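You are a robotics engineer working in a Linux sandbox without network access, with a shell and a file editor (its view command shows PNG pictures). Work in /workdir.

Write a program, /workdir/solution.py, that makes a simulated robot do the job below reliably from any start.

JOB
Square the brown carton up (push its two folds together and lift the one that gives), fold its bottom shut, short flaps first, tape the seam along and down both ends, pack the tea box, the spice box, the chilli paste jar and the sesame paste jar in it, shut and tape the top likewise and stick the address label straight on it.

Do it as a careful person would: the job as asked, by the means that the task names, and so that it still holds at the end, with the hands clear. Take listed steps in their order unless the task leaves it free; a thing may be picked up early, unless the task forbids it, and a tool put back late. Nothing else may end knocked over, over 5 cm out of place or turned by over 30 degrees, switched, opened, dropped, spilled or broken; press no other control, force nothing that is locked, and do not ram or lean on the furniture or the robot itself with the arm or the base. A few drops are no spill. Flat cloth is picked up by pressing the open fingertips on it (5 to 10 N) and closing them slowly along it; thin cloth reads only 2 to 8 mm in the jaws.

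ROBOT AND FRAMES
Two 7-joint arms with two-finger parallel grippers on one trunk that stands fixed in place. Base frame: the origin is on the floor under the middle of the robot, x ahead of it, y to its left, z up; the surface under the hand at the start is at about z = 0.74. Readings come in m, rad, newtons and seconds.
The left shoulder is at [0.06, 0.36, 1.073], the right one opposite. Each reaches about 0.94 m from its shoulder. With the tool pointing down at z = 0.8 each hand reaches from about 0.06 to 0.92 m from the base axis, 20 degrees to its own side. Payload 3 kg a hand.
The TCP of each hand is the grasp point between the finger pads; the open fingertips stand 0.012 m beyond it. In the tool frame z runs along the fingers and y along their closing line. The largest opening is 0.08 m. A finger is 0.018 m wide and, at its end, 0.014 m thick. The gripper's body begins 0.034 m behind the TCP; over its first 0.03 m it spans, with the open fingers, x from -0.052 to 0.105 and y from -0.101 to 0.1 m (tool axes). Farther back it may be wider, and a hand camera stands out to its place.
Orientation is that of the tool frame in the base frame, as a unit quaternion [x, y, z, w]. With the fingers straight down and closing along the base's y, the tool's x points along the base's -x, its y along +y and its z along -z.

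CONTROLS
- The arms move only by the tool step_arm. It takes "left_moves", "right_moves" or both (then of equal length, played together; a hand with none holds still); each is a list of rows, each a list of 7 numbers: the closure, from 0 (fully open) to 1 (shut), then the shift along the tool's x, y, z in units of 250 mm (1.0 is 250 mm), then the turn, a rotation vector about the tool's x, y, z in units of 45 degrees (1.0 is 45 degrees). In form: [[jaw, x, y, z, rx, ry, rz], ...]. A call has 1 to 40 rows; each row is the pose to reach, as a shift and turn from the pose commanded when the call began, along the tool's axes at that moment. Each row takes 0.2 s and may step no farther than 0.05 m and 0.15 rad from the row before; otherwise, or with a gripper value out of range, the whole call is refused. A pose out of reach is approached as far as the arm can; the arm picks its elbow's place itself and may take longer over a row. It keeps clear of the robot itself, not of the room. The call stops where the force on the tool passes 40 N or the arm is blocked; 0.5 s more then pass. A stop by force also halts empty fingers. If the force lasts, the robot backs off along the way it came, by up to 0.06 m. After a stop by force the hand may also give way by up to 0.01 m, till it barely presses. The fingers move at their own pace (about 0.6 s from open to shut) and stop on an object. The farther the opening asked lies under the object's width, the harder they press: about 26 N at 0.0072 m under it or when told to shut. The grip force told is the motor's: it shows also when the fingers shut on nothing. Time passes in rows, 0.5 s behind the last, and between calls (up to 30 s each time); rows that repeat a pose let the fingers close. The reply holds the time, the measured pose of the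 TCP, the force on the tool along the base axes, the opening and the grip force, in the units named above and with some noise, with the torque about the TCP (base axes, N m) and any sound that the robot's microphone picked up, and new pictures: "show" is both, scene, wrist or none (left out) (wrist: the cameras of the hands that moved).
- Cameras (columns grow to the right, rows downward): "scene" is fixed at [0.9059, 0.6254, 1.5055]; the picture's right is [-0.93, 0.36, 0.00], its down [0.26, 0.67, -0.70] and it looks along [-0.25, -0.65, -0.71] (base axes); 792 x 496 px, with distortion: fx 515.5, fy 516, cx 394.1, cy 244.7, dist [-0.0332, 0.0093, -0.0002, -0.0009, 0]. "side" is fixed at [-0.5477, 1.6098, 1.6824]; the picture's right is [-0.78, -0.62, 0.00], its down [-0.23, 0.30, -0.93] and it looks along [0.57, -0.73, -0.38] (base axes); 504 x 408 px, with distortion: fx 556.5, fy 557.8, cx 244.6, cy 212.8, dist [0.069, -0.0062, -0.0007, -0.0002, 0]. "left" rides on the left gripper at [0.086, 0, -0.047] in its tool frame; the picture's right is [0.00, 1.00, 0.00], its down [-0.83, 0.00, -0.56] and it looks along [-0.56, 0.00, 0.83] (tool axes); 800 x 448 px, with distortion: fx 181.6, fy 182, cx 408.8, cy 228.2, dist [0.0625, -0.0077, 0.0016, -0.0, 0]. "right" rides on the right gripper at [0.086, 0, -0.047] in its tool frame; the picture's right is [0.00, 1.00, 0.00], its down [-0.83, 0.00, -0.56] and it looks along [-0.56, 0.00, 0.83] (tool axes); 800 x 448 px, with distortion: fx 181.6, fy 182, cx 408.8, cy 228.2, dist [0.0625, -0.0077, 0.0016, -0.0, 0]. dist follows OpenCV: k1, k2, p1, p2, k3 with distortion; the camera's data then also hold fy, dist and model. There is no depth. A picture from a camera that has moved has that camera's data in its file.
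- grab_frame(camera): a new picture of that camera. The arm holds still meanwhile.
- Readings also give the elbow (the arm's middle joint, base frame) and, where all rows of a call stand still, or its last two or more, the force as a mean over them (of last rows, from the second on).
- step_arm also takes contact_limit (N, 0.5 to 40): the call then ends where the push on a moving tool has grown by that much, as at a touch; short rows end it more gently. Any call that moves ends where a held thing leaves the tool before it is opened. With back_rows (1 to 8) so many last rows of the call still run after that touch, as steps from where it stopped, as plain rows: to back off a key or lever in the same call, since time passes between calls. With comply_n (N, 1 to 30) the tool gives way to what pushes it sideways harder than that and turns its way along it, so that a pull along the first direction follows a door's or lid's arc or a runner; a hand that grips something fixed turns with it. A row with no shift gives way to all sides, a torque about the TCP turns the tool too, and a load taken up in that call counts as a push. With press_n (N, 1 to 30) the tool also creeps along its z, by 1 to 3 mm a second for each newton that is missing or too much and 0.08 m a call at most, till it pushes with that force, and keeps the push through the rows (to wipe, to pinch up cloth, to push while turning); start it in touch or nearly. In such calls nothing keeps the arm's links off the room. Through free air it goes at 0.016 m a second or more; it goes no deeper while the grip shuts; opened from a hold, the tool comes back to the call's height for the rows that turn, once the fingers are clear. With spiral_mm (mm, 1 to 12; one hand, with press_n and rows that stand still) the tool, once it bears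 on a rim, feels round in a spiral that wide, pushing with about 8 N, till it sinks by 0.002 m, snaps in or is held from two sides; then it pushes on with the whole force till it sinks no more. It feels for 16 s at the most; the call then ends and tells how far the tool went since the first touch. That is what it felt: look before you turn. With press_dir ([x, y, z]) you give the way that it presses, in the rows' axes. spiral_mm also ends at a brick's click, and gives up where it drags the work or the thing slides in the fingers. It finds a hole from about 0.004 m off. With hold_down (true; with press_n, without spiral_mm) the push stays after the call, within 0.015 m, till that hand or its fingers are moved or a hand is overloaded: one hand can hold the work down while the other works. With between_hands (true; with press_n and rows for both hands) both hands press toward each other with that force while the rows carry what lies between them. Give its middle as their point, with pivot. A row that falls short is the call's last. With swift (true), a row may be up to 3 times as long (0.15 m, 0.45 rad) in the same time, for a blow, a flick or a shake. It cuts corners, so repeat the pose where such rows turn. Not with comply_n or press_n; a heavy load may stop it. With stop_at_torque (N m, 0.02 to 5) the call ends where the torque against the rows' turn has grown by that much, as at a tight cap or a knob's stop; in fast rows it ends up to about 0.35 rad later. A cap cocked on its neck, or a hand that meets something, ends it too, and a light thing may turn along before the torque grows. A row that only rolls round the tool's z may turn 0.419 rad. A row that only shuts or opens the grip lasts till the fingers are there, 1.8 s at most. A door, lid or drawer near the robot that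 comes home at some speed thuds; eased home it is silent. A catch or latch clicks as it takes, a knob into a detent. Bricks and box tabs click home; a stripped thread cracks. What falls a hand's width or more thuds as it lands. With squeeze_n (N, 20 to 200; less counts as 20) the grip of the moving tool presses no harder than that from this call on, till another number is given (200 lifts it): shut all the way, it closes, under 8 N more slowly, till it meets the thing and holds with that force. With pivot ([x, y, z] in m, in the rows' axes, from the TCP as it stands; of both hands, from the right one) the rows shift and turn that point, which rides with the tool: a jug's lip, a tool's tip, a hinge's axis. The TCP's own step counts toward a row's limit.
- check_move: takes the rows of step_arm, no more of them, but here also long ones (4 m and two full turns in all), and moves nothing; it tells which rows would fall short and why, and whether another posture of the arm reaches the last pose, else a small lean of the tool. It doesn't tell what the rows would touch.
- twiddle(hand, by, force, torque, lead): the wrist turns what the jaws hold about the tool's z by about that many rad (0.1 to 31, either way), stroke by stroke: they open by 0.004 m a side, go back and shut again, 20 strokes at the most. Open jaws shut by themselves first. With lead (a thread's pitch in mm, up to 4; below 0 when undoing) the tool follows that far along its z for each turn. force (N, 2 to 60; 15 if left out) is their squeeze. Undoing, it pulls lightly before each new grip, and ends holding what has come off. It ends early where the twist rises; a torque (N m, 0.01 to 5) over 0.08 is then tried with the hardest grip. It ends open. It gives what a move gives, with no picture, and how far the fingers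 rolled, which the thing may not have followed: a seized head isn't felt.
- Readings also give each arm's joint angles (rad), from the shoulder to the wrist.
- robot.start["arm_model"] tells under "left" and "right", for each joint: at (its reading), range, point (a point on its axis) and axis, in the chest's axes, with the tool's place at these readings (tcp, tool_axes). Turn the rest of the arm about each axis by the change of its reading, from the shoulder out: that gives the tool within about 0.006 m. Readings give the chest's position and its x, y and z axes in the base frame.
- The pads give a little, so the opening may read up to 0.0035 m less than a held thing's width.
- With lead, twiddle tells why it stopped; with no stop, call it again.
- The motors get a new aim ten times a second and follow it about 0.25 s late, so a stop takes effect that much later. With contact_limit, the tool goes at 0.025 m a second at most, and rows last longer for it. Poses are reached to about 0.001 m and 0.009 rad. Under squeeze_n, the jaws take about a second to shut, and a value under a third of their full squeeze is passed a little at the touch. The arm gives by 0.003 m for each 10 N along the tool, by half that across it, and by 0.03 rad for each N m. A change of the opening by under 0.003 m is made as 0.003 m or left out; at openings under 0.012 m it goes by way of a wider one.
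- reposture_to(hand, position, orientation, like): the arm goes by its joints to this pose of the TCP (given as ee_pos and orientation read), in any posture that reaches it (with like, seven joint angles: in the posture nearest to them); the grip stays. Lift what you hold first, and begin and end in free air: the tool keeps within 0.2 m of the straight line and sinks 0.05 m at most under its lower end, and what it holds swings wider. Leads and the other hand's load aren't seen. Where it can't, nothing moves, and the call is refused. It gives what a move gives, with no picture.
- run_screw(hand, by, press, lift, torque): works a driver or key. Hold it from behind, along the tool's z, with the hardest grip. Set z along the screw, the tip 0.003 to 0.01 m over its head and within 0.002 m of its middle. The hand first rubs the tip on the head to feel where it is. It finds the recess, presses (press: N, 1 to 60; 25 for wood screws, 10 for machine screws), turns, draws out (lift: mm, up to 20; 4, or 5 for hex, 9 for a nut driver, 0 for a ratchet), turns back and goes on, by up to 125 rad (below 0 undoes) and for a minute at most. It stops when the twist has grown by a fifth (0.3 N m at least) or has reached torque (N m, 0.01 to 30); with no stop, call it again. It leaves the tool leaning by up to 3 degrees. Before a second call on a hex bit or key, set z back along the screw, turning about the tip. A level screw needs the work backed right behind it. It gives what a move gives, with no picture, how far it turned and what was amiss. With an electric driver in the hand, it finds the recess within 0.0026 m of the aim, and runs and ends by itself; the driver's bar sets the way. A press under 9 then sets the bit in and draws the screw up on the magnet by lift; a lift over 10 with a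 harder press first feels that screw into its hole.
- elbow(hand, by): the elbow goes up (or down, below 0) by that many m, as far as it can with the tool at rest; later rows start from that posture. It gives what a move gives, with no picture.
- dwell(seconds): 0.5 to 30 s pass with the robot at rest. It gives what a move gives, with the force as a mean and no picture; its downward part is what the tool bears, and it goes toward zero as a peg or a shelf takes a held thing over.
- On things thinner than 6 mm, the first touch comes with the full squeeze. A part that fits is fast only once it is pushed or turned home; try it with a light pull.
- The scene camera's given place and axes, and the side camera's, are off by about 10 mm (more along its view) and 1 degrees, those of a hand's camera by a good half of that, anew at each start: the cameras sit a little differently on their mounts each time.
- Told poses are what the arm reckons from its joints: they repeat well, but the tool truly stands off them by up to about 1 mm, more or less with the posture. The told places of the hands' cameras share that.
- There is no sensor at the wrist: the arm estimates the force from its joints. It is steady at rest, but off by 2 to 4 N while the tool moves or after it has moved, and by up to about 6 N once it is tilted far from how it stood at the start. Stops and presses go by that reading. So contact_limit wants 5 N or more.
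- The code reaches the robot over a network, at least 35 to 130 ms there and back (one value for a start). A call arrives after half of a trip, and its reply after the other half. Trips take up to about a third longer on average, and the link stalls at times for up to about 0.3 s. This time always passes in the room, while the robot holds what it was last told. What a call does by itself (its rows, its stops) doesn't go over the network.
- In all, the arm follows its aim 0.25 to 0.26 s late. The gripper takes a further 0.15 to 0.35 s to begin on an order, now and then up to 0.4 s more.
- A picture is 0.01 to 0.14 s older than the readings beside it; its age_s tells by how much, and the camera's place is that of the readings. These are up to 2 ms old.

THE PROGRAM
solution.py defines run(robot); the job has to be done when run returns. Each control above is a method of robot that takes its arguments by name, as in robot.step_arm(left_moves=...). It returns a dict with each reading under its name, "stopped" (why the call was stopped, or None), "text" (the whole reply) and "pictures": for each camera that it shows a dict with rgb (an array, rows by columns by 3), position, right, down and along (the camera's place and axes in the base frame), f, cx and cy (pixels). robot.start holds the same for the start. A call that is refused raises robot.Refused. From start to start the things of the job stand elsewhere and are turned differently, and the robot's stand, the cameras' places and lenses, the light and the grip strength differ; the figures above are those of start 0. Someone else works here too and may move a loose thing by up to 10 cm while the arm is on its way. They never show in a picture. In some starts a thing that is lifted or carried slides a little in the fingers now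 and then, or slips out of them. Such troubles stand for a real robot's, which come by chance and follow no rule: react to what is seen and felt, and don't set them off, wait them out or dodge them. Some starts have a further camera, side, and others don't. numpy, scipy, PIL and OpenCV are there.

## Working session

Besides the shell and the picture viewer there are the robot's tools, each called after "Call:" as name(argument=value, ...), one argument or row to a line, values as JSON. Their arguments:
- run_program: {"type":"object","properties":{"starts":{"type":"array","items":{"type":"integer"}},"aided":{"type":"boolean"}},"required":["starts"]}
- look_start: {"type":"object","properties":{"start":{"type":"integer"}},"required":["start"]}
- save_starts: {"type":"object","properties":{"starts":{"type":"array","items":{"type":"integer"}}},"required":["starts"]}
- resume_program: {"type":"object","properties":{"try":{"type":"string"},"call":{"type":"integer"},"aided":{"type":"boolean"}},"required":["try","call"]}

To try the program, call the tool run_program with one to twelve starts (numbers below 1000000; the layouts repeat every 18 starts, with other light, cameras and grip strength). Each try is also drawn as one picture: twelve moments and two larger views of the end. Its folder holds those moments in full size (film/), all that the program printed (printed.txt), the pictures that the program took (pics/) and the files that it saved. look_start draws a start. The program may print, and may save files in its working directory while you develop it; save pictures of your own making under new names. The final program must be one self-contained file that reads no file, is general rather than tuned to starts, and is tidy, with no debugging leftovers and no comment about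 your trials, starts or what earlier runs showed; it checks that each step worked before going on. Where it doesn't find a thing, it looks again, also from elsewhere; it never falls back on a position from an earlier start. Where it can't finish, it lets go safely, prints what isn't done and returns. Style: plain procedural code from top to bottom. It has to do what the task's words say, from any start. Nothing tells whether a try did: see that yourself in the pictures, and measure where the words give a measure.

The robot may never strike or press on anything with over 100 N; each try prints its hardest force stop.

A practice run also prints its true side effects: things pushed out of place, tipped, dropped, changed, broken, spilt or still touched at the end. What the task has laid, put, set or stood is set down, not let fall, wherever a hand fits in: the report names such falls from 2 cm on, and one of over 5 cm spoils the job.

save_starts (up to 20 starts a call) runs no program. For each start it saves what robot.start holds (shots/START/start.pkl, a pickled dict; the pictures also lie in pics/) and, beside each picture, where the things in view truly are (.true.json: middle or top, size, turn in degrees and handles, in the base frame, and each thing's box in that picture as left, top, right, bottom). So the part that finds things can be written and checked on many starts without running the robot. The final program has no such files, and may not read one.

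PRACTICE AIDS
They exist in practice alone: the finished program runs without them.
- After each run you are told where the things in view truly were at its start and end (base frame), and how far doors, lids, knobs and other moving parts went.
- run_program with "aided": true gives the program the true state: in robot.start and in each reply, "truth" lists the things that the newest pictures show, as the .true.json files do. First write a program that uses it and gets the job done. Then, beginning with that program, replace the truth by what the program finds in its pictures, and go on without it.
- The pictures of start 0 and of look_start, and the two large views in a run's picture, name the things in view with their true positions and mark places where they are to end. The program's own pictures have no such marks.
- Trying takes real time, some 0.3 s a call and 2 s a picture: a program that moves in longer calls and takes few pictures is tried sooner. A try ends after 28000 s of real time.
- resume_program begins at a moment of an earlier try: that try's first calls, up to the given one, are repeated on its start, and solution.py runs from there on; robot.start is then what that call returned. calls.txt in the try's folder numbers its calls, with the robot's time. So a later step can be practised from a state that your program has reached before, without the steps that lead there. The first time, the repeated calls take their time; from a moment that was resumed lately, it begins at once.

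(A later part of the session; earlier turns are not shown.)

```bash
cd /workdir && cat src/c_see.py src/d_things.py
```

```text
# ---------------------------------------------------------------- finding things

# Ranges of log(red / green), log(green / blue) and brightness, all relative to the grey table top.
# Overexposed pixels count as brightness 8.
COLOURS = {
    'brown': ((0.13, 0.33), (0.19, 0.50), (0.25, 9)),
    'green': ((-2, -0.17), (0.07, 2), (0, 9)),
    'yellow': ((0.14, 0.36), (0.58, 3), (0.4, 9)),
    'gold': ((-0.08, 0.19), (0.20, 0.80), (0.6, 9)),
    'glare': ((-0.15, 0.2), (-0.15, 0.8), (7, 9)),
    'red': ((0.45, 3), (-0.3, 0.4), (0.2, 9)),
    'orange': ((0.29, 0.56), (0.42, 1.2), (0.2, 9)),
    'reddish': ((0.22, 3), (-0.3, 3), (0.2, 9)),
    'yellowish': ((-0.08, 3), (0.19, 3), (0.2, 9)),
    'black': ((-0.2, 0.25), (-0.3, 0.3), (-1, 0.6)),
    'dark': ((-0.25, 0.05), (-0.3, 0.08), (-1, 0.95)),
    'white': ((-0.07, 0.09), (-0.06, 0.13), (1.15, 9)),
    'grey': ((-0.18, 0.09), (-0.15, 0.14), (0.45, 9)),
}


def balance(views):
    """Takes each camera's colour cast and brightness from the grey table ahead of the robot."""
    state['grey'] = {}
    for hand in HANDS:
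        pixels = np.vstack([view['rgb'][draw(view, [block((0.55, -0.4, TABLE), (0.75, 0.2, TABLE))]) & view['clear']]
                            for view in views if view['hand'] == hand]) + 1.0
        pixels = pixels[np.ptp(pixels, axis=1) < 0.3 * pixels.max(1)]
        state['grey'][hand] = np.median(pixels / pixels[:, 1:2], 0) * np.median(pixels[:, 1])


def likeness(view, colours):
    """For each pixel, from 0 to 1, how well it fits any of the named colours."""
    if colours not in view:
        image = cv2.GaussianBlur(np.float32(view['rgb'] / state['grey'][view['hand']]), (0, 0), 0.7) + 0.04
        brightness = np.where(view['rgb'][..., 1] > 228, 8, image.max(2))
        values = np.log(image[..., 0] / image[..., 1]), np.log(image[..., 1] / image[..., 2]), brightness
        view[colours] = np.max([np.min([np.clip(0.5 + np.minimum(value - low, high - value) / soft, 0, 1)
                                        for value, (low, high), soft in zip(values, COLOURS[name], (0.06, 0.1, 0.3))], 0)
                                for name in colours.split()], 0)
    return view[colours]


def agreement(views, colours, points):
    """The mean likeness of a grid of points over the views that see them."""
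    total = sum(sample(view, likeness(view, colours) * view['clear'], points) for view in views)
    return (total + 0.03) / (sum(sample(view, view['clear'], points) for view in views) + 0.1)


def level_grid(xs, ys, height):
    return np.stack([*np.meshgrid(xs, ys, indexing='ij'), np.full((len(xs), len(ys)), height)], -1)


def placed(points, pose):
    """Points of a thing that stands on the table at pose (x, y, yaw)."""
    return np.asarray(points) @ rot(Z, pose[2]).T + vec(pose[0], pose[1], TABLE)


def best_of(candidates):
    return max(candidates, key=lambda candidate: candidate[1])


def search(views, probes, around, reach, yaws, step=0.004):
    """The pose within reach at which every probe (colours, points of the thing) shows its colours, and its score."""
    margin = int(max(np.linalg.norm(points[:, :2], axis=1).max() for _, points in probes) / step) + 2
    xs, ys = (around[i] + step * np.arange(-int(reach / step) - margin, int(reach / step) + margin + 1) for i in (0, 1))
    layers = {(colours, height): agreement(views, colours, level_grid(xs, ys, TABLE + height))
              for colours, points in probes for height in set(points[:, 2].round(3))}
    size, best = len(xs) - 2 * margin, (None, -1)
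    for yaw in yaws:
        score = 1
        for colours, points in probes:
            cells = np.rint(points @ rot(Z, yaw).T / step).astype(int) + margin
            score = score * sum(layers[colours, height][i:i + size, j:j + size]
                                for (i, j, _), height in zip(cells, points[:, 2].round(3))) / len(points)
        score = cv2.GaussianBlur(score, (0, 0), 1) ** (1 / len(probes))
        if score.max() > best[1]:
            i, j = np.unravel_index(score.argmax(), score.shape)
            best = vec(xs[i + margin], ys[j + margin], yaw), score.max()
    return best


def find_outline(view, solids, colours, span):
    """Follows the solids' outline and looks up to span pixels across it for the edge at which the colours end.

    Returns the edge points as rows (two corner numbers, share between them, normal, pixel) and how many were tried.
    """
    corners, spots, first = project(view, np.vstack(solids)), [], 0
    for solid in solids:
        hull = first + cv2.convexHull(np.float32(corners[first:first + len(solid)]), returnPoints=False)[:, 0]
        for i, j in zip(hull, np.roll(hull, -1)):
            length = np.linalg.norm(corners[j] - corners[i])
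            if 0.7 < length < 1500:
                count = int(length / 4) + 1
                spots += [(i, j, (k + 0.5) / count, *((corners[j] - corners[i])[::-1] * [1, -1] / length)) for k in range(count)]
        first += len(solid)
    if not spots:
        return np.zeros((0, 7)), 0
    spots = np.array(spots)
    middle = corners[spots[:, 0].astype(int)] * (1 - spots[:, 2:3]) + corners[spots[:, 1].astype(int)] * spots[:, 2:3]
    offsets = np.arange(-span - 4, span + 4.1, 0.5)
    line = np.float32(np.clip(middle[:, None] + offsets[:, None] * spots[:, None, 3:5], -9, 9999))
    covered, clear, like, rgb = (cv2.remap(np.float32(image), line[..., 0], line[..., 1], cv2.INTER_LINEAR)
                                 for image in (draw(view, solids), view['clear'], likeness(view, colours), view['rgb']))
    tried = (covered[:, (offsets >= 2.5) & (offsets <= 4)].max(1) < 0.5) & (clear[:, abs(offsets) < 5].min(1) > 0.9)
    ends = cv2.filter2D(like, -1, np.array([[1] * 6 + [0] * 5 + [-1] * 6]) / 6)
    slope = np.linalg.norm(cv2.filter2D(rgb, -1, np.array([[1, 2, 2, 0, -2, -2, -1]]) / 5), axis=2)
    peak = (slope >= np.roll(slope, 1, 1)) & (slope > np.roll(slope, -1, 1)) & (abs(offsets) <= span) & (ends > 0.35)
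    score = peak * ends * np.sqrt(slope) / (1 + (offsets / span) ** 2)
    found = np.flatnonzero(tried & (score.max(1) > 0))
    best = score[found].argmax(1)
    before, at, after = (slope[found, best + k] for k in (-1, 0, 1))
    shift = offsets[best] + 0.25 * (before - after) / (before - 2 * at + after - 1e-9)
    return np.column_stack([spots[found], middle[found] + shift[:, None] * spots[found, 3:5]]), tried.sum()


def fit(views, shape, colours, guess, spread, spans=(10, 6, 3, 3)):
    """Adjusts the values given to shape() till its outline lies on the edges seen.

    Returns the values and the share of the outline that the pictures confirm.
    """
    guess, spread, change, share = vec(*guess), vec(*spread), np.zeros(len(guess)), 0
    for span in spans:
        edges = [find_outline(view, shape(guess + change * spread), colours, span) for view in views]

        def misses(trial):
            points, gaps = np.vstack(shape(guess + trial * spread)), []
            for view, (edge, _) in zip(views, edges):
                a, b = project(view, points)[edge[:, :2].T.astype(int)]
                gaps.append(((a + (b - a) * edge[:, 2:3] - edge[:, 5:]) * edge[:, 3:5]).sum(1))
            gaps = np.concatenate(gaps) * 3 / span
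            return np.concatenate([trial, np.sign(gaps) * np.sqrt(np.log1p(gaps ** 2)) * span / 3])

        result = least_squares(misses, change, max_nfev=15)
        change = result.x
        share = (abs(result.fun[len(guess):]) < 1.27).sum() / max(20, sum(tried for _, tried in edges))
    return guess + change * spread, share


# Goods: length, width (across which they are gripped), height, and the colours of body, top and outline.
GOODS = {
    'tea box': (0.070, 0.048, 0.075, 'green', 'green', 'green'),
    'spice box': (0.062, 0.040, 0.070, 'yellow', 'yellow', 'yellowish'),
    'chilli paste jar': (0.054, 0.054, 0.074, 'red', 'gold glare', 'reddish yellowish glare'),
    'sesame paste jar': (0.052, 0.052, 0.066, 'black', 'gold glare', 'black yellowish glare'),
}


def good_solid(name):
    length, width, height = GOODS[name][:3]
    if length == width:
        return drum(0, 0, width / 2, 0, height)
    return block((-length / 2, -width / 2, 0), (length / 2, width / 2, height))


def find_good(views, name, around, reach):
    """Pose of one of the goods, its length along the yaw, or None."""
    length, width, height, body, top, outline = GOODS[name]
    solid = good_solid(name)
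    probes = [(top, solid[1::2] * [0.75, 0.75, 1]), (body, solid[1::2] * [0.7, 0.7, 0.15])]
    pose, score = search(views, probes, around, reach, [0] if length == width else range(0, 180, 10), 0.003)
    pose, share = fit(views, lambda values: [placed(solid, values)], outline, pose, (0.02, 0.02, 20), (8, 5, 3, 3))
    state['note'] = score, share
    return pose if score > 0.3 and share > 0.35 else None


def find_flat(views, around, reach):
    """Pose of the flat carton's middle; at yaw 0 its bottom flaps point at the robot."""
    inside = level_grid(np.linspace(-0.118, 0.118, 6), np.linspace(-0.173, 0.173, 8), 0.01).reshape(-1, 3)
    pose, score = search(views, [('brown', inside)], around, reach, range(-90, 90, 3))
    writing = level_grid(np.linspace(-0.02, 0.03, 20), np.linspace(-0.13, -0.02, 40), 0.0125)
    redness = [1 - agreement(views, 'brown', placed(writing, pose + [0, 0, turn])).mean() for turn in (0, 180)]
    pose[2] = wrap(pose[2] + 180 * np.argmax(redness))
    sheets = [block((-0.126, -0.03, 0), (0.126, 0.18, 0.0033)), block((-0.122, -0.18, 0.003), (0.122, -0.03, 0.006)),
              block((-0.122, 0.03, 0.007), (0.122, 0.18, 0.009)), block((-0.126, -0.18, 0.009), (0.126, 0.03, 0.0125))]
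    pose, share = fit(views, lambda values: [placed(sheet, values) for sheet in sheets], 'brown', pose, (0.02, 0.02, 10))
    state['note'] = score, share, *redness
    return pose if score > 0.6 and share > 0.4 else None


# The tape gun's handle and roll, as it lies on its side.
GUN = [np.vstack([block((-0.151, -0.028, 0.016), (-0.03, -0.006, 0.042)), block((-0.151, -0.025, 0.013), (-0.03, -0.009, 0.045))]),
       drum(0.037, 0.0095, 0.0538, 0.004, 0.054)]


def find_gun(views, around, reach):
    """Pose of the tape gun lying on its side, its roller toward the yaw."""
    probes = [('red', level_grid(np.linspace(-0.145, -0.045, 8), [-0.022, -0.012], 0.035).reshape(-1, 3)),
              ('orange', drum(0.037, 0.01, 0.047, 0.05, 0.05))]
    pose, score = search(views, probes, around, reach, range(-180, 180, 3))
    pose, share = fit(views, lambda values: [placed(part, values) for part in GUN], 'reddish yellowish', pose, (0.02, 0.02, 10))
    state['note'] = score, share
    return pose if score > 0.4 and share > 0.35 else None


LABEL = block((-0.057, -0.038, 0), (0.057, 0.038, 0))[::2]


def find_label(views, around, reach):
    """Pose of the label on its feeder, which it overhangs toward the robot."""
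    probes = [('white', level_grid(np.linspace(-0.052, 0.052, 7), [-0.034, 0.034], 0.075).reshape(-1, 3)),
              ('dark', level_grid(np.linspace(-0.02, 0.075, 5), [-0.05, 0.05], 0.07).reshape(-1, 3))]
    fits = []
    for first in range(-90, 90, 36):
        pose, score = search(views, probes, around, reach, range(first, first + 36, 6), 0.003)
        pose, share = fit(views, lambda values: [placed(LABEL + Z * 0.075, values)], 'white', pose, (0.02, 0.02, 15), (8, 6, 4, 3))
        fits.append((pose, score * share))
    pose, quality = best_of(fits)
    state['note'] = [entry[1] for entry in fits]
    return pose if quality > 0.4 else None


def find_table_edge(views, y):
    """The x at which the table begins, near this y."""
    xs = np.arange(0.2, 0.75, 0.004)
    share = agreement(views, 'grey', level_grid(xs, y + np.arange(-0.3, 0.3, 0.004), TABLE)).mean(1)
    rise = np.convolve(share, [1] * 4 + [0.0] + [-1] * 4, 'same') + np.convolve(share, [0.3] * 12 + [0] + [-0.3] * 12, 'same')
    return xs[12 + rise[12:-12].argmax()]


def find_tube(views, around):
    """Pose of the wall that the opened carton lies on, and the angle to which its short walls are raised."""
    def shape(values):
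        lower, upper = vec(0, 0, 0.0017), vec(0, -0.152 * cos(values[3]), 0.0017 + 0.152 * sin(values[3]))
        long, short = block((-0.126, -0.105, -0.0017), (0.126, 0.105, 0.0017)), block((-0.122, -0.108, 0), (0.122, 0.108, 0))
        return [placed(part, values) for part in (long + lower, long + upper, np.vstack([short + lower, short + upper]))]

    fits = []
    for raised in (85, 60, 35, 8):
        corners = np.vstack(shape((0, 0, 0, raised))[:2])[::2] - Z * TABLE
        pose, _ = search(views, [('brown', 0.9 * corners + 0.1 * corners.mean(0))], around, 0.12, around[2] + np.arange(-30, 31, 5))
        fits.append(fit(views, shape, 'brown', (*pose, raised), (0.03, 0.03, 10, 20), (14, 10, 6, 3, 3)))
        if fits[-1][1] > 0.8:
            break
    values, share = best_of(fits)
    state['note'] = (share,)
    return values if share > 0.5 else None


# Half the carton's length and width, from its middle to the middle of a wall.
LONG, SHORT = 0.1065, 0.0765
FLAPS = {'left': Y, 'right': -Y, 'far': X, 'near': -X}


def hinge(flap):
    """Distance of an upper flap's hinge from the standing carton's axis, and its height over the table."""
    long_flap = state['carton']['lengthwise'] == (flap in HANDS)
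    return (SHORT if long_flap else LONG), state['carton']['middle'] + (0.051 if long_flap else 0.047)


def carton_panels(values):
    """The standing carton's solids for (x, y, yaw, skew, sway of the flaps it stands on, four upper flap angles)."""
    middle, half = state['carton']['middle'], vec(hinge('far')[0], hinge('left')[0]) + 0.0015
    solids = [block((*-half, middle - 0.05), (*half, middle + 0.048))]
    for (flap, outward), angle in zip(FLAPS.items(), values[5:]):
        distance, height = hinge(flap)
        panels = [(height, Z * cos(angle) - outward * sin(angle))]
        if middle > 0.1:
            panels.append((2 * middle - height, unit(abs(outward) * sin(values[4]) * (distance == SHORT) - Z)))
        for level, along in panels:
            across, width = np.cross(outward, Z), LONG + SHORT - distance - 0.003
            solids.append(outward * distance + Z * level + block((0, -width, -0.0017), (0.075, width, 0.0017))
                          @ [along, across, np.cross(along, across)])
    return [placed(solid + np.outer(solid[:, 1], X) * sin(values[3]), values) for solid in solids]


def find_carton(views, moved):
    """Updates what is known of the standing carton and returns it, or None if it doesn't look as expected.

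    The flaps named in moved are looked for at any angle, the others near where they were.
    """
    carton = state['carton']
    spread = 0.02, 0.02, 8, 3, 3, *(15 if flap in moved else 3 for flap in FLAPS)

    def refined(guess):
        return fit(views, carton_panels, 'brown orange', guess, spread, (12, 8, 5, 3, 3))

    def support(guess):
        panels = carton_panels(guess)
        return sum(len(find_outline(view, panels, 'brown orange', 3)[0])
                   - (1 - likeness(view, 'brown orange')[draw(view, panels) & view['clear']]).sum() / 40 for view in views)

    shape = 0, 0, *(carton['flaps'][flap] for flap in FLAPS)
    values, share = refined((*carton['pose'], *shape))
    if share < 0.8:
        corners = np.vstack([0.85 * solid + 0.15 * solid.mean(0) for solid in carton_panels((0, 0, 0, *shape))])
        corners[:, 2] = (corners[:, 2] - TABLE).round(2)
        pose, _ = search(views, [('brown orange', corners)], carton['pose'], 0.18, carton['pose'][2] + np.arange(-75, 76, 5))
        other, other_share = refined((*pose, *shape))
        if other_share > share + 0.1:
            values, share = other, other_share
    for index in (5 + list(FLAPS).index(flap) for flap in moved):
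        trials = [np.where(np.arange(9) == index, angle, values) for angle in range(-60, 85, 8)]
        trial, points = best_of([(trial, support(trial)) for trial in trials])
        if points > support(values) + 20:
            values, share = refined(trial)
    state['note'] = (share, values[4] / 100)
    if share < 0.6:
        return None
    carton.update(pose=values[:3], skew=values[3], flaps=dict(zip(FLAPS, values[5:])))
    return carton
```

```bash
cd /workdir && cat src/e_steps.py
```

```text
# ---------------------------------------------------------------- looking round

def fingertips_on(point, normal, axes, jaw=1, gap=0):
    """The pose at which the fingertips stand gap off a surface with that outward normal."""
    gap += (0.054 - 0.04 * jaw) * abs(normal @ axes[:, 1]) + 0.0087 * abs(normal @ axes[:, 0])
    return point + gap * normal - 0.0123 * axes[:, 2], axes, jaw


def leaning(hand, yaw, lean):
    """Axes of a hand that reaches in from its own side with the fingers side by side and the camera outside."""
    return rot(Z, yaw) @ rot(X, -SIDE[hand] * lean) @ down(-90 * SIDE[hand])


def look_from_sides(around, height):
    views = look(**{hand: (vec(around[0] - 0.02, around[1] + 0.15 * SIDE[hand], height), leaning(hand, 0, 12), 0)
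                    for hand in HANDS})
    for hand in HANDS:
        relax(hand)
    return views


def look_for(name, find, around, height):
    """Looks at a place from both sides till find() answers, higher up each time."""
    for rise in (0, 0.05, 0.1):
        found = find(look_from_sides(around[:2] - vec(rise, 0), height + rise))
        if found is not None:
            return found
    raise RuntimeError(f'the {name} is not to be seen as it should be')


def survey():
    """Calibrates the cameras, finds all things, and picks the places to work at and to keep the goods."""
    move_both(lambda hand: at_height(aim(hand), max(1.04, aim(hand)[0][2])))
    views = []
    for rise in (0, 0.07):
        for x, y, z, lean, yaw in ((0.52, 0.23, 1.1, 0, 0), (0.66, 0.16, 1.04, 0, 85), (0.66, 0.19, 1.08, 0, 170),
                                   (0.6, 0.23, 1.04, 20, 90), (0.66, 0.22, 1.04, 0, 0)):
            views += look(**{hand: (vec(x - rise, side * y, z + rise), rot(X, -side * lean) @ down(-side * yaw), 0)
                             for hand, side in SIDE.items()})
        matches = match_features(views[-10:])
        calibrate(views[-10:], matches)
        balance(views)
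        points = calibrate(views[-10:], matches, find_flat(views[-10:], (0.62, -0.05), 0.35))
        for view in views:
            update_view(view)
        places = {name: find_good(views, name, (0.65, 0.1), 0.45) for name in GOODS}
        places.update({'carton': find_flat(views, (0.62, -0.05), 0.35), 'tape gun': find_gun(views, (0.65, -0.25), 0.45),
                       'label': find_label(views, (0.75, -0.25), 0.45)})
        missing = [name for name, pose in places.items() if pose is None]
        if not missing:
            break
    else:
        raise RuntimeError('not found: ' + ', '.join(missing))
    y = max(0.03, placed(np.vstack(GUN), places['tape gun'])[:, 1].max() + 0.4, places['label'][1] + 0.4)
    x = max(0.56, find_table_edge(views, y) + 0.137)
    nearer = np.clip(0.6, x - 0.04, x + 0.02)
    state['spots'] = dict(crosswise=vec(x, y, 0), lengthwise=vec(x, y, -10),
                          taping=vec(nearer, max(0.03, y - 0.15), 70 * (0.575 - nearer)))
    front = max(0.48, find_table_edge(views, y + 0.6) + 0.075)
    state['bays'] = [vec(front + dx, y + dy) for dy in (0.645, 0.54) for dx in (0.1, 0)]
    board = points[(abs(points - [0.95, 0, TABLE + 0.17]) < [0.35, 0.3, 0.08]).all(1)]
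    state['board'] = np.median(board[:, 0] - 0.36 * (board[:, 2] - TABLE)) if len(board) > 20 else np.inf
    state['places'] = places


# ---------------------------------------------------------------- handling the goods

def jaw_for(width):
    return max(0.0, 1 - width / 0.08)


def clearance(name, grasp):
    """How far the hand stays from the other goods and from the leaflet's board at this grasp."""
    position, axes, jaw = grasp
    half = 0.04 * (1 - jaw)
    hand = [(x, side * (half + y), z) for side in (1, -1) for x in (-0.009, 0.009)
            for y, z in ((0, 0.012), (0.014, 0.012), (0, -0.015), (0.02, -0.015))]
    hand += [(x, y, z) for x in (-0.03, 0.03) for y in np.linspace(-0.1, 0.1, 9) for z in (-0.04, -0.11)]
    hand += [(x, y, z) for y in (-0.02, 0.02) for x, z in ((-0.053, -0.045), (0.095, -0.05), (0.115, -0.07))]
    points = position + np.array(hand) @ axes.T
    gaps = [state['board'] + 0.36 * (points[:, 2] - TABLE) - points[:, 0] - 0.01]
    for other in GOODS.keys() - {name}:
        pose, size = state['places'][other], vec(*GOODS[other][:3]) / 2
        local = abs((points - placed(Z * size[2], pose)) @ rot(Z, pose[2]))
        if size[0] == size[1]:
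            local[:, 0], local[:, 1] = np.hypot(local[:, 0], local[:, 1]), 0
        gaps.append((local - size).max(1))
    return np.min(gaps)


def choose_grasp(name, depth, across_only):
    """The left hand's best grasp, and the good's yaw relative to the hand's."""
    length, width, height = GOODS[name][:3]
    pose, options = state['places'][name], []
    position = placed(Z * (height - depth), pose)
    for turn in range(0, 360, 10 if length == width else 180 if across_only else 90):
        span = length if turn % 180 == 90 else width
        for tilt in (0, 10, -10, 18, -18, 25, -25, 32, -32):
            grasp = position, down(pose[2] + turn) @ rot(Y, tilt), jaw_for(span + 0.018)
            if stretch('left', position + Z * 0.1, grasp[1]) > 0.702 or abs(twist('left', *grasp[:2])) > 145:
                continue
            travel = np.degrees(Rotation.from_matrix(aim('left')[1].T @ grasp[1]).magnitude())
            cost = abs(tilt) + travel / 12 + 600 * (span - width) - 6000 * min(0.012, clearance(name, grasp))
            options.append((cost, grasp, turn))
    if not options:
        raise RuntimeError(f'the {name} is out of reach')
    return min(options, key=lambda option: option[0])[1:]


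def seek(hand, name, find):
    """Finds a thing that isn't where it was, looking from farther off and from several sides."""
    around = state['places'][name]
    beyond = np.linalg.norm(around[:2] - [0.06, 0.36 * SIDE[hand]]) - 0.7
    for back, yaw in ((0.05, 0), (0.12, -60), (0.12, 50)):
        spot = vec(*around[:2], 1.08) - rot(Z, bearing(hand, around)) @ X * max(back, beyond)
        pose = find(look(**{hand: (spot, down(yaw * SIDE[hand]), 0)}), around)
        if pose is not None:
            state['places'][name] = pose
            return
    raise RuntimeError(f'the {name} is not to be found')


def carry(path, **options):
    """Moves the left hand with what it holds. Tells whether that is still in the fingers."""
    width = opening('left')
    return not try_move(left=path, **options) and opening('left') > width - 0.008


def pick_good(name, depth, across_only):
    """Takes a good with the left hand, after a close look, and lifts it. Returns the grasp and the good's turn in it."""
    for _ in range(6):
        grasp, _ = choose_grasp(name, depth, across_only)
        move(left=route('left', at_height(grasp, max(aim('left')[0][2] - 0.1, TABLE + 0.15))))
        pose = find_good(look(left=at_height(shifted(grasp, 0, 0), TABLE + 0.125)), name, state['places'][name], 0.03)
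        if pose is None:
            seek('left', name, lambda views, around: find_good(views, name, around, 0.3))
            continue
        state['places'][name] = pose
        grasp, turn = choose_grasp(name, depth, across_only)
        move(left=route('left', at_height(grasp, TABLE + 0.11)))
        if not try_move(left=grasp, speed=0.06):
            try_move(left=shifted(grasp, 0, 1), hold=3, squeeze_n=20)
        span = GOODS[name][0 if turn % 180 == 90 else 1]
        if abs(opening('left') - span) < 0.007 and carry(shifted(grasp, Z * 0.1, 1), speed=0.1):
            return grasp, turn
        move(left=[(None, None, grasp[2])] * 4 + [at_height(grasp, TABLE + 0.17)])
    raise RuntimeError(f'the {name} does not stay in the fingers')


def set_down(name, pose):
    """Lowers the held good till it stands, lets go and lifts the hand away. Tells whether it was still held."""
    held = carry(shifted(pose, Z * 0.015), speed=0.08)
    if held:
        try_move(left=pose, speed=0.025, contact_limit=7)
    jaw = jaw_for(opening('left') + 0.009)
    move(left=[(None, None, jaw)] * 3 + [shifted(aim('left'), Z * 0.1, jaw)], speed=0.15)
    return held


def clear_goods():
    """Stands the goods aside, out of the way of the arms."""
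    waiting = list(GOODS)
    for bay in state['bays']:
        name = max(waiting, key=lambda name: clearance(name, choose_grasp(name, 0.016, False)[0]))
        waiting.remove(name)
        for _ in range(3):
            grasp, turn = pick_good(name, 0.016, False)
            yaw = state['places'][name][2] + turn
            wide = turn % 180 == 90 and 'box' in name
            goal = min((0, 180) if wide else (-90, 90), key=lambda angle: abs(wrap(angle - yaw)) + 90 * (angle > 0))
            pose = vec(*bay, grasp[0][2]), rot(Z, goal - yaw) @ grasp[1], 1
            if carry(route('left', shifted(pose, Z * 0.1))):
                set_down(name, pose)
                state['places'][name] = vec(*bay, 90)
                break
            state['places'][name] = vec(*aim('left')[0][:2], 0)
            seek('left', name, lambda views, around: find_good(views, name, around, 0.3))
        else:
            raise RuntimeError(f'the {name} could not be stood aside')


# ---------------------------------------------------------------- opening the carton

def look_at_flat():
    around = state['places']['carton']
    state['places']['carton'] = look_for('flat carton', lambda views: find_flat(views, around, 0.15), around, TABLE + 0.26)
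    return state['places']['carton']


def slide_flat():
    """Slides the flat carton to the working place under the fingertips of both hands."""
    goal = state['spots']['crosswise'] - Y * 0.075
    for _ in range(6):
        pose = look_at_flat()
        if np.linalg.norm((pose - goal)[:2]) < 0.015 and abs(pose[2]) < 5:
            return
        turn = np.clip(pose[2], -90, 90)
        start = np.clip(pose[2], -45, 45)

        def touch(hand, share, height):
            yaw = start - turn * share
            return fingertips_on(placed((0, 0.11 * SIDE[hand], height), (*(pose + (goal - pose) * share)[:2], yaw)),
                                 Z, leaning(hand, yaw, 3), 0.5)

        move_both(lambda hand: touch(hand, 0, 0.035))
        move_both(lambda hand: touch(hand, 0, 0.006), speed=0.04)
        move_both(lambda hand: [touch(hand, share, 0.006) for share in np.linspace(0, 1, 12)] + [touch(hand, 1, 0.006), touch(hand, 1, 0.04)],
                  speed=0.12, turn=0.5)
    raise RuntimeError('the flat carton does not follow the fingers')


def square_up():
    """Pushes the two folds together, lifts the right one over and past upright, and lets it spring back square."""
    flat = state['places']['carton']
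    tube, peak = vec(*placed(Y * 0.075, flat)[:2], flat[2], 2), 136
    for _ in range(4):
        def edge_at(hand, y, z, lean):
            axes = leaning(hand, tube[2], lean)
            return placed((0, y, z), tube) - axes @ vec(-0.0087, 0, 0.0123), axes, 0

        def push(hand, angle, slack=0):
            if hand == 'left':
                y = np.interp(angle, (12, 40, 83, 90, 105, 120, 136, 150), (0.098, 0.102, 0.107, 0.116, 0.137, 0.165, 0.25, 0.28))
                return edge_at(hand, y + slack, np.interp(angle, (30, 90), (0.003, 0.012)), np.interp(angle, (30, 80), (8, 30)))
            radius = slack + np.interp(angle, (12, 40, 90, 120), (0.143, 0.145, 0.146, 0.148))
            return edge_at(hand, -0.105 - radius * cos(angle), 0.0035 + radius * sin(angle),
                           np.interp(angle, (0, 40, 90, 136), (22, 28, 25, 10)))

        start = tube[3] if tube[3] > 10 else 2
        move_both(lambda hand: [at_height(push(hand, start, 0.02), aim(hand)[0][2] - 0.05), shifted(push(hand, start, 0.02), Z * 0.03)])
        move_both(lambda hand: push(hand, start, 0.017), speed=0.05)
        move_both(lambda hand: push(hand, start), speed=0.02)
        move_both(lambda hand: [push(hand, angle) for angle in np.linspace(start, peak, 34)], speed=0.1, hold=6)
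        move(right=[push('right', angle, 0.012) for angle in np.linspace(peak - 6, 66, 10)], speed=0.1)
        move_both(lambda hand: at_height(aim(hand), TABLE + 0.22))
        around = tube
        tube = look_for('opened carton', lambda views: find_tube(views, around), around, TABLE + 0.3)
        if tube[3] > 73:
            state['tube'] = tube
            return
        peak += 5 * (tube[3] > 55)
    raise RuntimeError('the carton does not stay square')


def between_hands(hand, middle, yaw, roll, half, jaw, droop=0):
    """A level hand's pose with its fingertips flat on a wall, half off the middle; roll turns it about the line of push."""
    outward = rot(Z, yaw) @ Y * SIDE[hand]
    axes = rot(Z, yaw) @ rot(Y, roll) @ rot(X, -90 * SIDE[hand]) @ down() @ rot(Y, -droop * sin(roll))
    return fingertips_on(middle + outward * half, outward, axes, jaw)


def turn_hands_down():
    for hand in HANDS:
        reposture(hand, (aim(hand)[0] + vec(0, 0.05 * SIDE[hand], 0.03), leaning(hand, 0, 12), 0))


def stand_up():
    """Takes the lying carton between the hands and stands it bottom up."""
    tube = state['tube']
    start, end = placed((0, -0.106 * cos(tube[3]), 0.108), tube), placed((0.03, 0, 0.127), state['spots']['crosswise'])

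    def grip(hand, middle, share, half=0.105):
        return between_hands(hand, middle, tube[2] * (1 - share), 90 * share, half, 0.45, 5)

    move_both(lambda hand: grip(hand, start + Z * 0.14, 0, 0.15))
    move_both(lambda hand: grip(hand, start, 0, 0.135), speed=0.12)
    move_both(lambda hand: grip(hand, start, 0), speed=0.04, hold=2)
    move_both(lambda hand: [grip(hand, start + Z * 0.085, 0), grip(hand, end + Z * 0.05, 1)], speed=0.1, turn=0.5)
    move_both(lambda hand: grip(hand, end, 1), speed=0.05)
    move_both(lambda hand: [grip(hand, end, 1, 0.112), grip(hand, end, 1, 0.14), grip(hand, end + Z * 0.18, 1, 0.15)], speed=0.15)
    turn_hands_down()
    state['carton'] = dict(pose=state['spots']['crosswise'], lengthwise=False, middle=0.126, flaps=dict.fromkeys(FLAPS, 0))
    look_at_carton()
```

```bash
cd /workdir && cat src/f_flaps.py
```

```text
# ---------------------------------------------------------------- flaps

def look_at_carton(moved=()):
    carton = state['carton']
    for _ in range(2):
        around = carton['pose']
        look_for('carton', lambda views: find_carton(views, moved), around, TABLE + carton['middle'] + 0.25)
        if np.linalg.norm((carton['pose'] - around)[:2]) < 0.04:
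            break
    return carton


def check_flaps(flaps, expected, tolerance):
    state['carton']['flaps'].update(dict.fromkeys(flaps, expected))
    angles = look_at_carton(flaps)['flaps']
    for flap in flaps:
        if abs(angles[flap] - expected) > tolerance:
            raise RuntimeError(f'the {flap} flap stands at {angles[flap]:.0f} degrees')


def stands_at(spot):
    miss = state['carton']['pose'] - state['spots'][spot]
    return np.linalg.norm(miss[:2]) < 0.015 and abs(miss[2]) < 4


def on_carton(x, y, z):
    """A point given from the middle of the standing carton's shut upper face."""
    return placed((x, y, state['carton']['middle'] + 0.0527 + z), state['carton']['pose'])


def on_flap(flap, angle, radius, axes, jaw=1, gap=0, inside=False):
    """The pose at which the fingertips touch a flap that is bent inward by angle."""
    distance, height = hinge(flap)
    outward = rot(Z, state['carton']['pose'][2]) @ FLAPS[flap]
    point = placed(Z * height, state['carton']['pose']) + outward * (distance - radius * sin(angle)) + Z * radius * cos(angle)
    return fingertips_on(point, (outward * cos(angle) + Z * sin(angle)) * (-1 if inside else 1), axes, jaw, gap + 0.0017)


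def lift_hands():
    move_both(lambda hand: at_height(aim(hand), max(aim(hand)[0][2], on_carton(0, 0, 0.11)[2])))


def fold_short_flaps():
    """Folds both upright short flaps in at once, past flat, so that they stay more than half shut."""
    carton = state['carton']

    def push(hand, angle, gap=0, beyond=0):
        axes = rot(Z, carton['pose'][2]) @ rot(X, -SIDE[hand] * np.interp(angle, (90, 125), (42, 32))) @ down()
        return on_flap(hand, angle, beyond + np.interp(angle, (60, 135), (0.05, 0.032)), axes, gap=gap)

    start = min(carton['flaps'][hand] for hand in HANDS)
    move_both(lambda hand: push(hand, min(start, 10), 0.03, 0.05))
    move_both(lambda hand: [push(hand, start, 0.02)] + [push(hand, angle) for angle in np.linspace(start, 118, 12)], speed=0.07, hold=8)
    move_both(lambda hand: [push(hand, angle, 0.003) for angle in np.linspace(118, 35, 7)], speed=0.1)
    lift_hands()
    check_flaps(HANDS, 62, 22)


def spread_flaps():
    """Bends the left and right flaps out to make room for the hand. Bent farther, they would not stay shut later."""
    carton = state['carton']

    def push(hand, angle, gap=0, radius=0.06):
        return on_flap(hand, angle, radius, leaning(hand, carton['pose'][2], 12), gap=gap, inside=True)

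    start = max(carton['flaps'][hand] for hand in HANDS)
    move_both(lambda hand: push(hand, start, 0.015, 0.1))
    move_both(lambda hand: [push(hand, start, 0.015)] + [push(hand, angle) for angle in np.linspace(start, -103, 12)], speed=0.08, hold=5)
    move_both(lambda hand: [push(hand, angle, 0.003) for angle in np.linspace(-103, -35, 7)], speed=0.1)
    lift_hands()
    check_flaps(HANDS, -54, 15)


def gather_flaps(flaps, peak):
    """Sweeps two facing flaps, which are spread, up and inward to the peak angle."""
    carton = state['carton']
    yaw = carton['pose'][2] - 90 * ('far' in flaps)

    def push(hand, angle, gap=0, beyond=0):
        flap = flaps[HANDS.index(hand)]
        lean = np.interp(angle, (-60, 60), (-18, 12) if flap == 'far' else (15, 30))
        return on_flap(flap, angle, beyond + np.interp(angle, (20, 100), (0.06, 0.043)), leaning(hand, yaw, lean), gap=gap)

    start = min(0, *(carton['flaps'][flap] for flap in flaps)) - 16
    move_both(lambda hand: route(hand, at_height(push(hand, start, 0, 0.025), on_carton(0, 0, 0.12)[2])))
    move_both(lambda hand: [push(hand, start, 0, 0.025)] + [push(hand, angle) for angle in np.linspace(start, peak, 18)], speed=0.06, hold=8)
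    move_both(lambda hand: [push(hand, angle, 0.003) for angle in np.linspace(peak, peak / 2 - 25, 6)], speed=0.1)
    lift_hands()
    check_flaps(flaps, 0.72 * peak - 16, 20)


def turn_carton(spot):
    """Gives the empty carton a quarter turn on the table by one of its upright long flaps."""
    carton = state['carton']
    lengthwise = spot != 'crosswise'
    flap, way = ('right', 1) if lengthwise else ('near', -1)
    if carton['lengthwise'] != lengthwise:
        order = ['far', 'left', 'near', 'right']
        carton.update(pose=carton['pose'] - Z * 90 * way, lengthwise=lengthwise,
                      flaps={order[(index + way) % 4]: carton['flaps'][name] for index, name in enumerate(order)})
    start, goal = carton['pose'], state['spots'][spot]
    (distance, height), angle = hinge(flap), carton['flaps'][flap]
    point = FLAPS[flap] * (distance - 0.055 * sin(angle)) + Z * (height + 0.055 * cos(angle))
    axes = rot(np.cross(FLAPS[flap], Z), angle) @ down(135 + 45 * way)

    def pinch(share, rise, jaw):
        pose = start + (goal - start) * share
        return placed(point + Z * rise, pose), rot(Z, pose[2]) @ axes, jaw

    move(left=shifted(aim('left'), Y * 0.13), right=pinch(0, 0.06, 0.5))
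    move(right=pinch(0, 0, 0.5), speed=0.1)
    move(right=pinch(0, 0, 1), hold=4, squeeze_n=200)
    if opening('right') < 0.0015:
        raise RuntimeError('the fingers missed the flap')
    move(right=[pinch(share, 0.001, 1) for share in np.linspace(0, 1, 20)])
    carton['pose'] = goal
    move(right=[pinch(1, 0, 0.5)] * 4 + [pinch(1, 0.06, 0.5)], speed=0.15)
    look_at_carton()
    push_carton(spot)


def push_carton(spot):
    """Slides the carton back to its place between the hands if it has strayed."""
    carton, goal = state['carton'], state['spots'][spot]

    def grip(hand, share, gap, rise=0):
        pose = carton['pose'] + (goal - carton['pose']) * share
        point = placed((0, SIDE[hand] * (hinge(hand)[0] + gap), carton['middle'] + 0.025 + rise), pose)
        return fingertips_on(point, rot(Z, pose[2]) @ Y * SIDE[hand], leaning(hand, pose[2], 62), 0)

    for _ in range(3):
        if stands_at(spot):
            return
        move_both(lambda hand: grip(hand, 0, 0.035, 0.12))
        move_both(lambda hand: [grip(hand, 0, 0.02), grip(hand, 0, 0.006)], speed=0.08)
        move_both(lambda hand: [grip(hand, share, -0.001) for share in (0, *np.linspace(0, 1, 8), 1)], speed=0.04, turn=0.3)
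        move_both(lambda hand: [grip(hand, 1, 0.006), grip(hand, 1, 0.02), grip(hand, 1, 0.035, 0.12)], speed=0.12)
        carton['pose'] = goal
        look_at_carton()
    raise RuntimeError('the carton does not stay in its place')


def fold_long_flaps():
    """Holds both short flaps flat with the left hand and folds the long flaps over them, the right one first.

    A long flap is started by its top edge, pressing down, as a push from the side would slide the carton away.
    """
    carton = state['carton']
    yaw = carton['pose'][2]

    def push(hand, angle, gap=0, beyond=0):
        lean = np.interp(angle, (5, 45), (35, 55))
        radius = beyond + np.interp(angle, (min(10, carton['flaps'][hand]), 14, 35, 90), (0.075, 0.072, 0.07, 0.045))
        return on_flap(hand, angle, radius, leaning(hand, yaw, lean), jaw=0, gap=gap - 0.0087 * max(0, cos(angle + lean)))

    def sweep(hand):
        return [push(hand, angle) for angle in np.linspace(carton['flaps'][hand], 95, 18)]

    def ready(hand, beyond=0):
        return push(hand, carton['flaps'][hand], 0.025, beyond)

    press = fingertips_on(on_carton(0.033 * sin(carton['skew']), 0.033, -0.007), Z, leaning('left', yaw, 3), 0)
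    move(left=shifted(press, Z * 0.1), right=ready('right', 0.04))
    move(left=press, right=ready('right'), speed=0.06)
    move(right=sweep('right'), speed=0.05, hold=2)
    move(left=[shifted(press, Z * 0.11), shifted(press, Z * 0.11 + Y * 0.05), ready('left', 0.04), ready('left')], speed=0.12)
    move(left=sweep('left'), speed=0.05, hold=10)
    move_both(lambda hand: [on_flap(hand, angle, 0.045, leaning(hand, yaw, 55), 0, 0.003) for angle in range(80, 20, -10)], speed=0.1)
    lift_hands()
    carton['flaps'].update(far=85, near=85)
    check_flaps(HANDS, 50, 20)


def turn_over():
    """Takes the carton between the hands by its long walls and turns it end over end onto its taped bottom."""
    carton, goal = state['carton'], state['spots']['lengthwise']
    start, end = placed(Z * 0.118, carton['pose']), placed(Z * 0.0625, goal)

    def grip(hand, middle, share, half=0.0745):
        yaw = carton['pose'][2] + (goal[2] - carton['pose'][2]) * share
        return between_hands(hand, middle, yaw, 180 * share - 90, half, 0.2, 6)

    move_both(lambda hand: grip(hand, start + Z * 0.12, 0, 0.11))
    move_both(lambda hand: grip(hand, start, 0, 0.095), speed=0.08)
    move_both(lambda hand: grip(hand, start, 0), speed=0.03, hold=2)
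    move_both(lambda hand: [grip(hand, start + Z * 0.06, 0), grip(hand, start + Z * 0.06, 0.5), grip(hand, end + Z * 0.08, 1)], speed=0.1, turn=0.6)
    move_both(lambda hand: grip(hand, end, 1), speed=0.05)
    move_both(lambda hand: [grip(hand, end, 1, 0.082), grip(hand, end, 1, 0.1), grip(hand, end + Z * 0.2, 1, 0.12)], speed=0.15)
    turn_hands_down()
    carton.update(pose=goal, middle=0.0527)
    check_flaps(FLAPS, 0, 30)


def pack_goods():
    """Stands the goods in the carton, a box and a jar on each short flap of its bottom."""
    carton = state['carton']
    slots = {'chilli paste jar': (0.042, -0.036), 'sesame paste jar': (-0.042, -0.036),
             'tea box': (-0.041, 0.033), 'spice box': (0.041, 0.033)}
    for name, (x, y) in slots.items():
        if name in state['packed']:
            continue
        height = GOODS[name][2]
        depth = min(0.012, height - 0.063)
        grasp, turn = pick_good(name, depth, True)
        yaw = carton['pose'][2] - 90
        pose = (placed((x + y * sin(carton['skew']), y, 0.008 + height - depth), carton['pose']),
                rot(Z, yaw - state['places'][name][2] - turn) @ grasp[1], 1)
        move(left=[at_height(aim('left'), pose[0][2] + 0.17), *route('left', shifted(pose, Z * 0.17))])
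        set_down(name, pose)
        state['places'][name] = vec(*pose[0][:2], yaw)
        state['packed'].add(name)
        look_at_carton()
```

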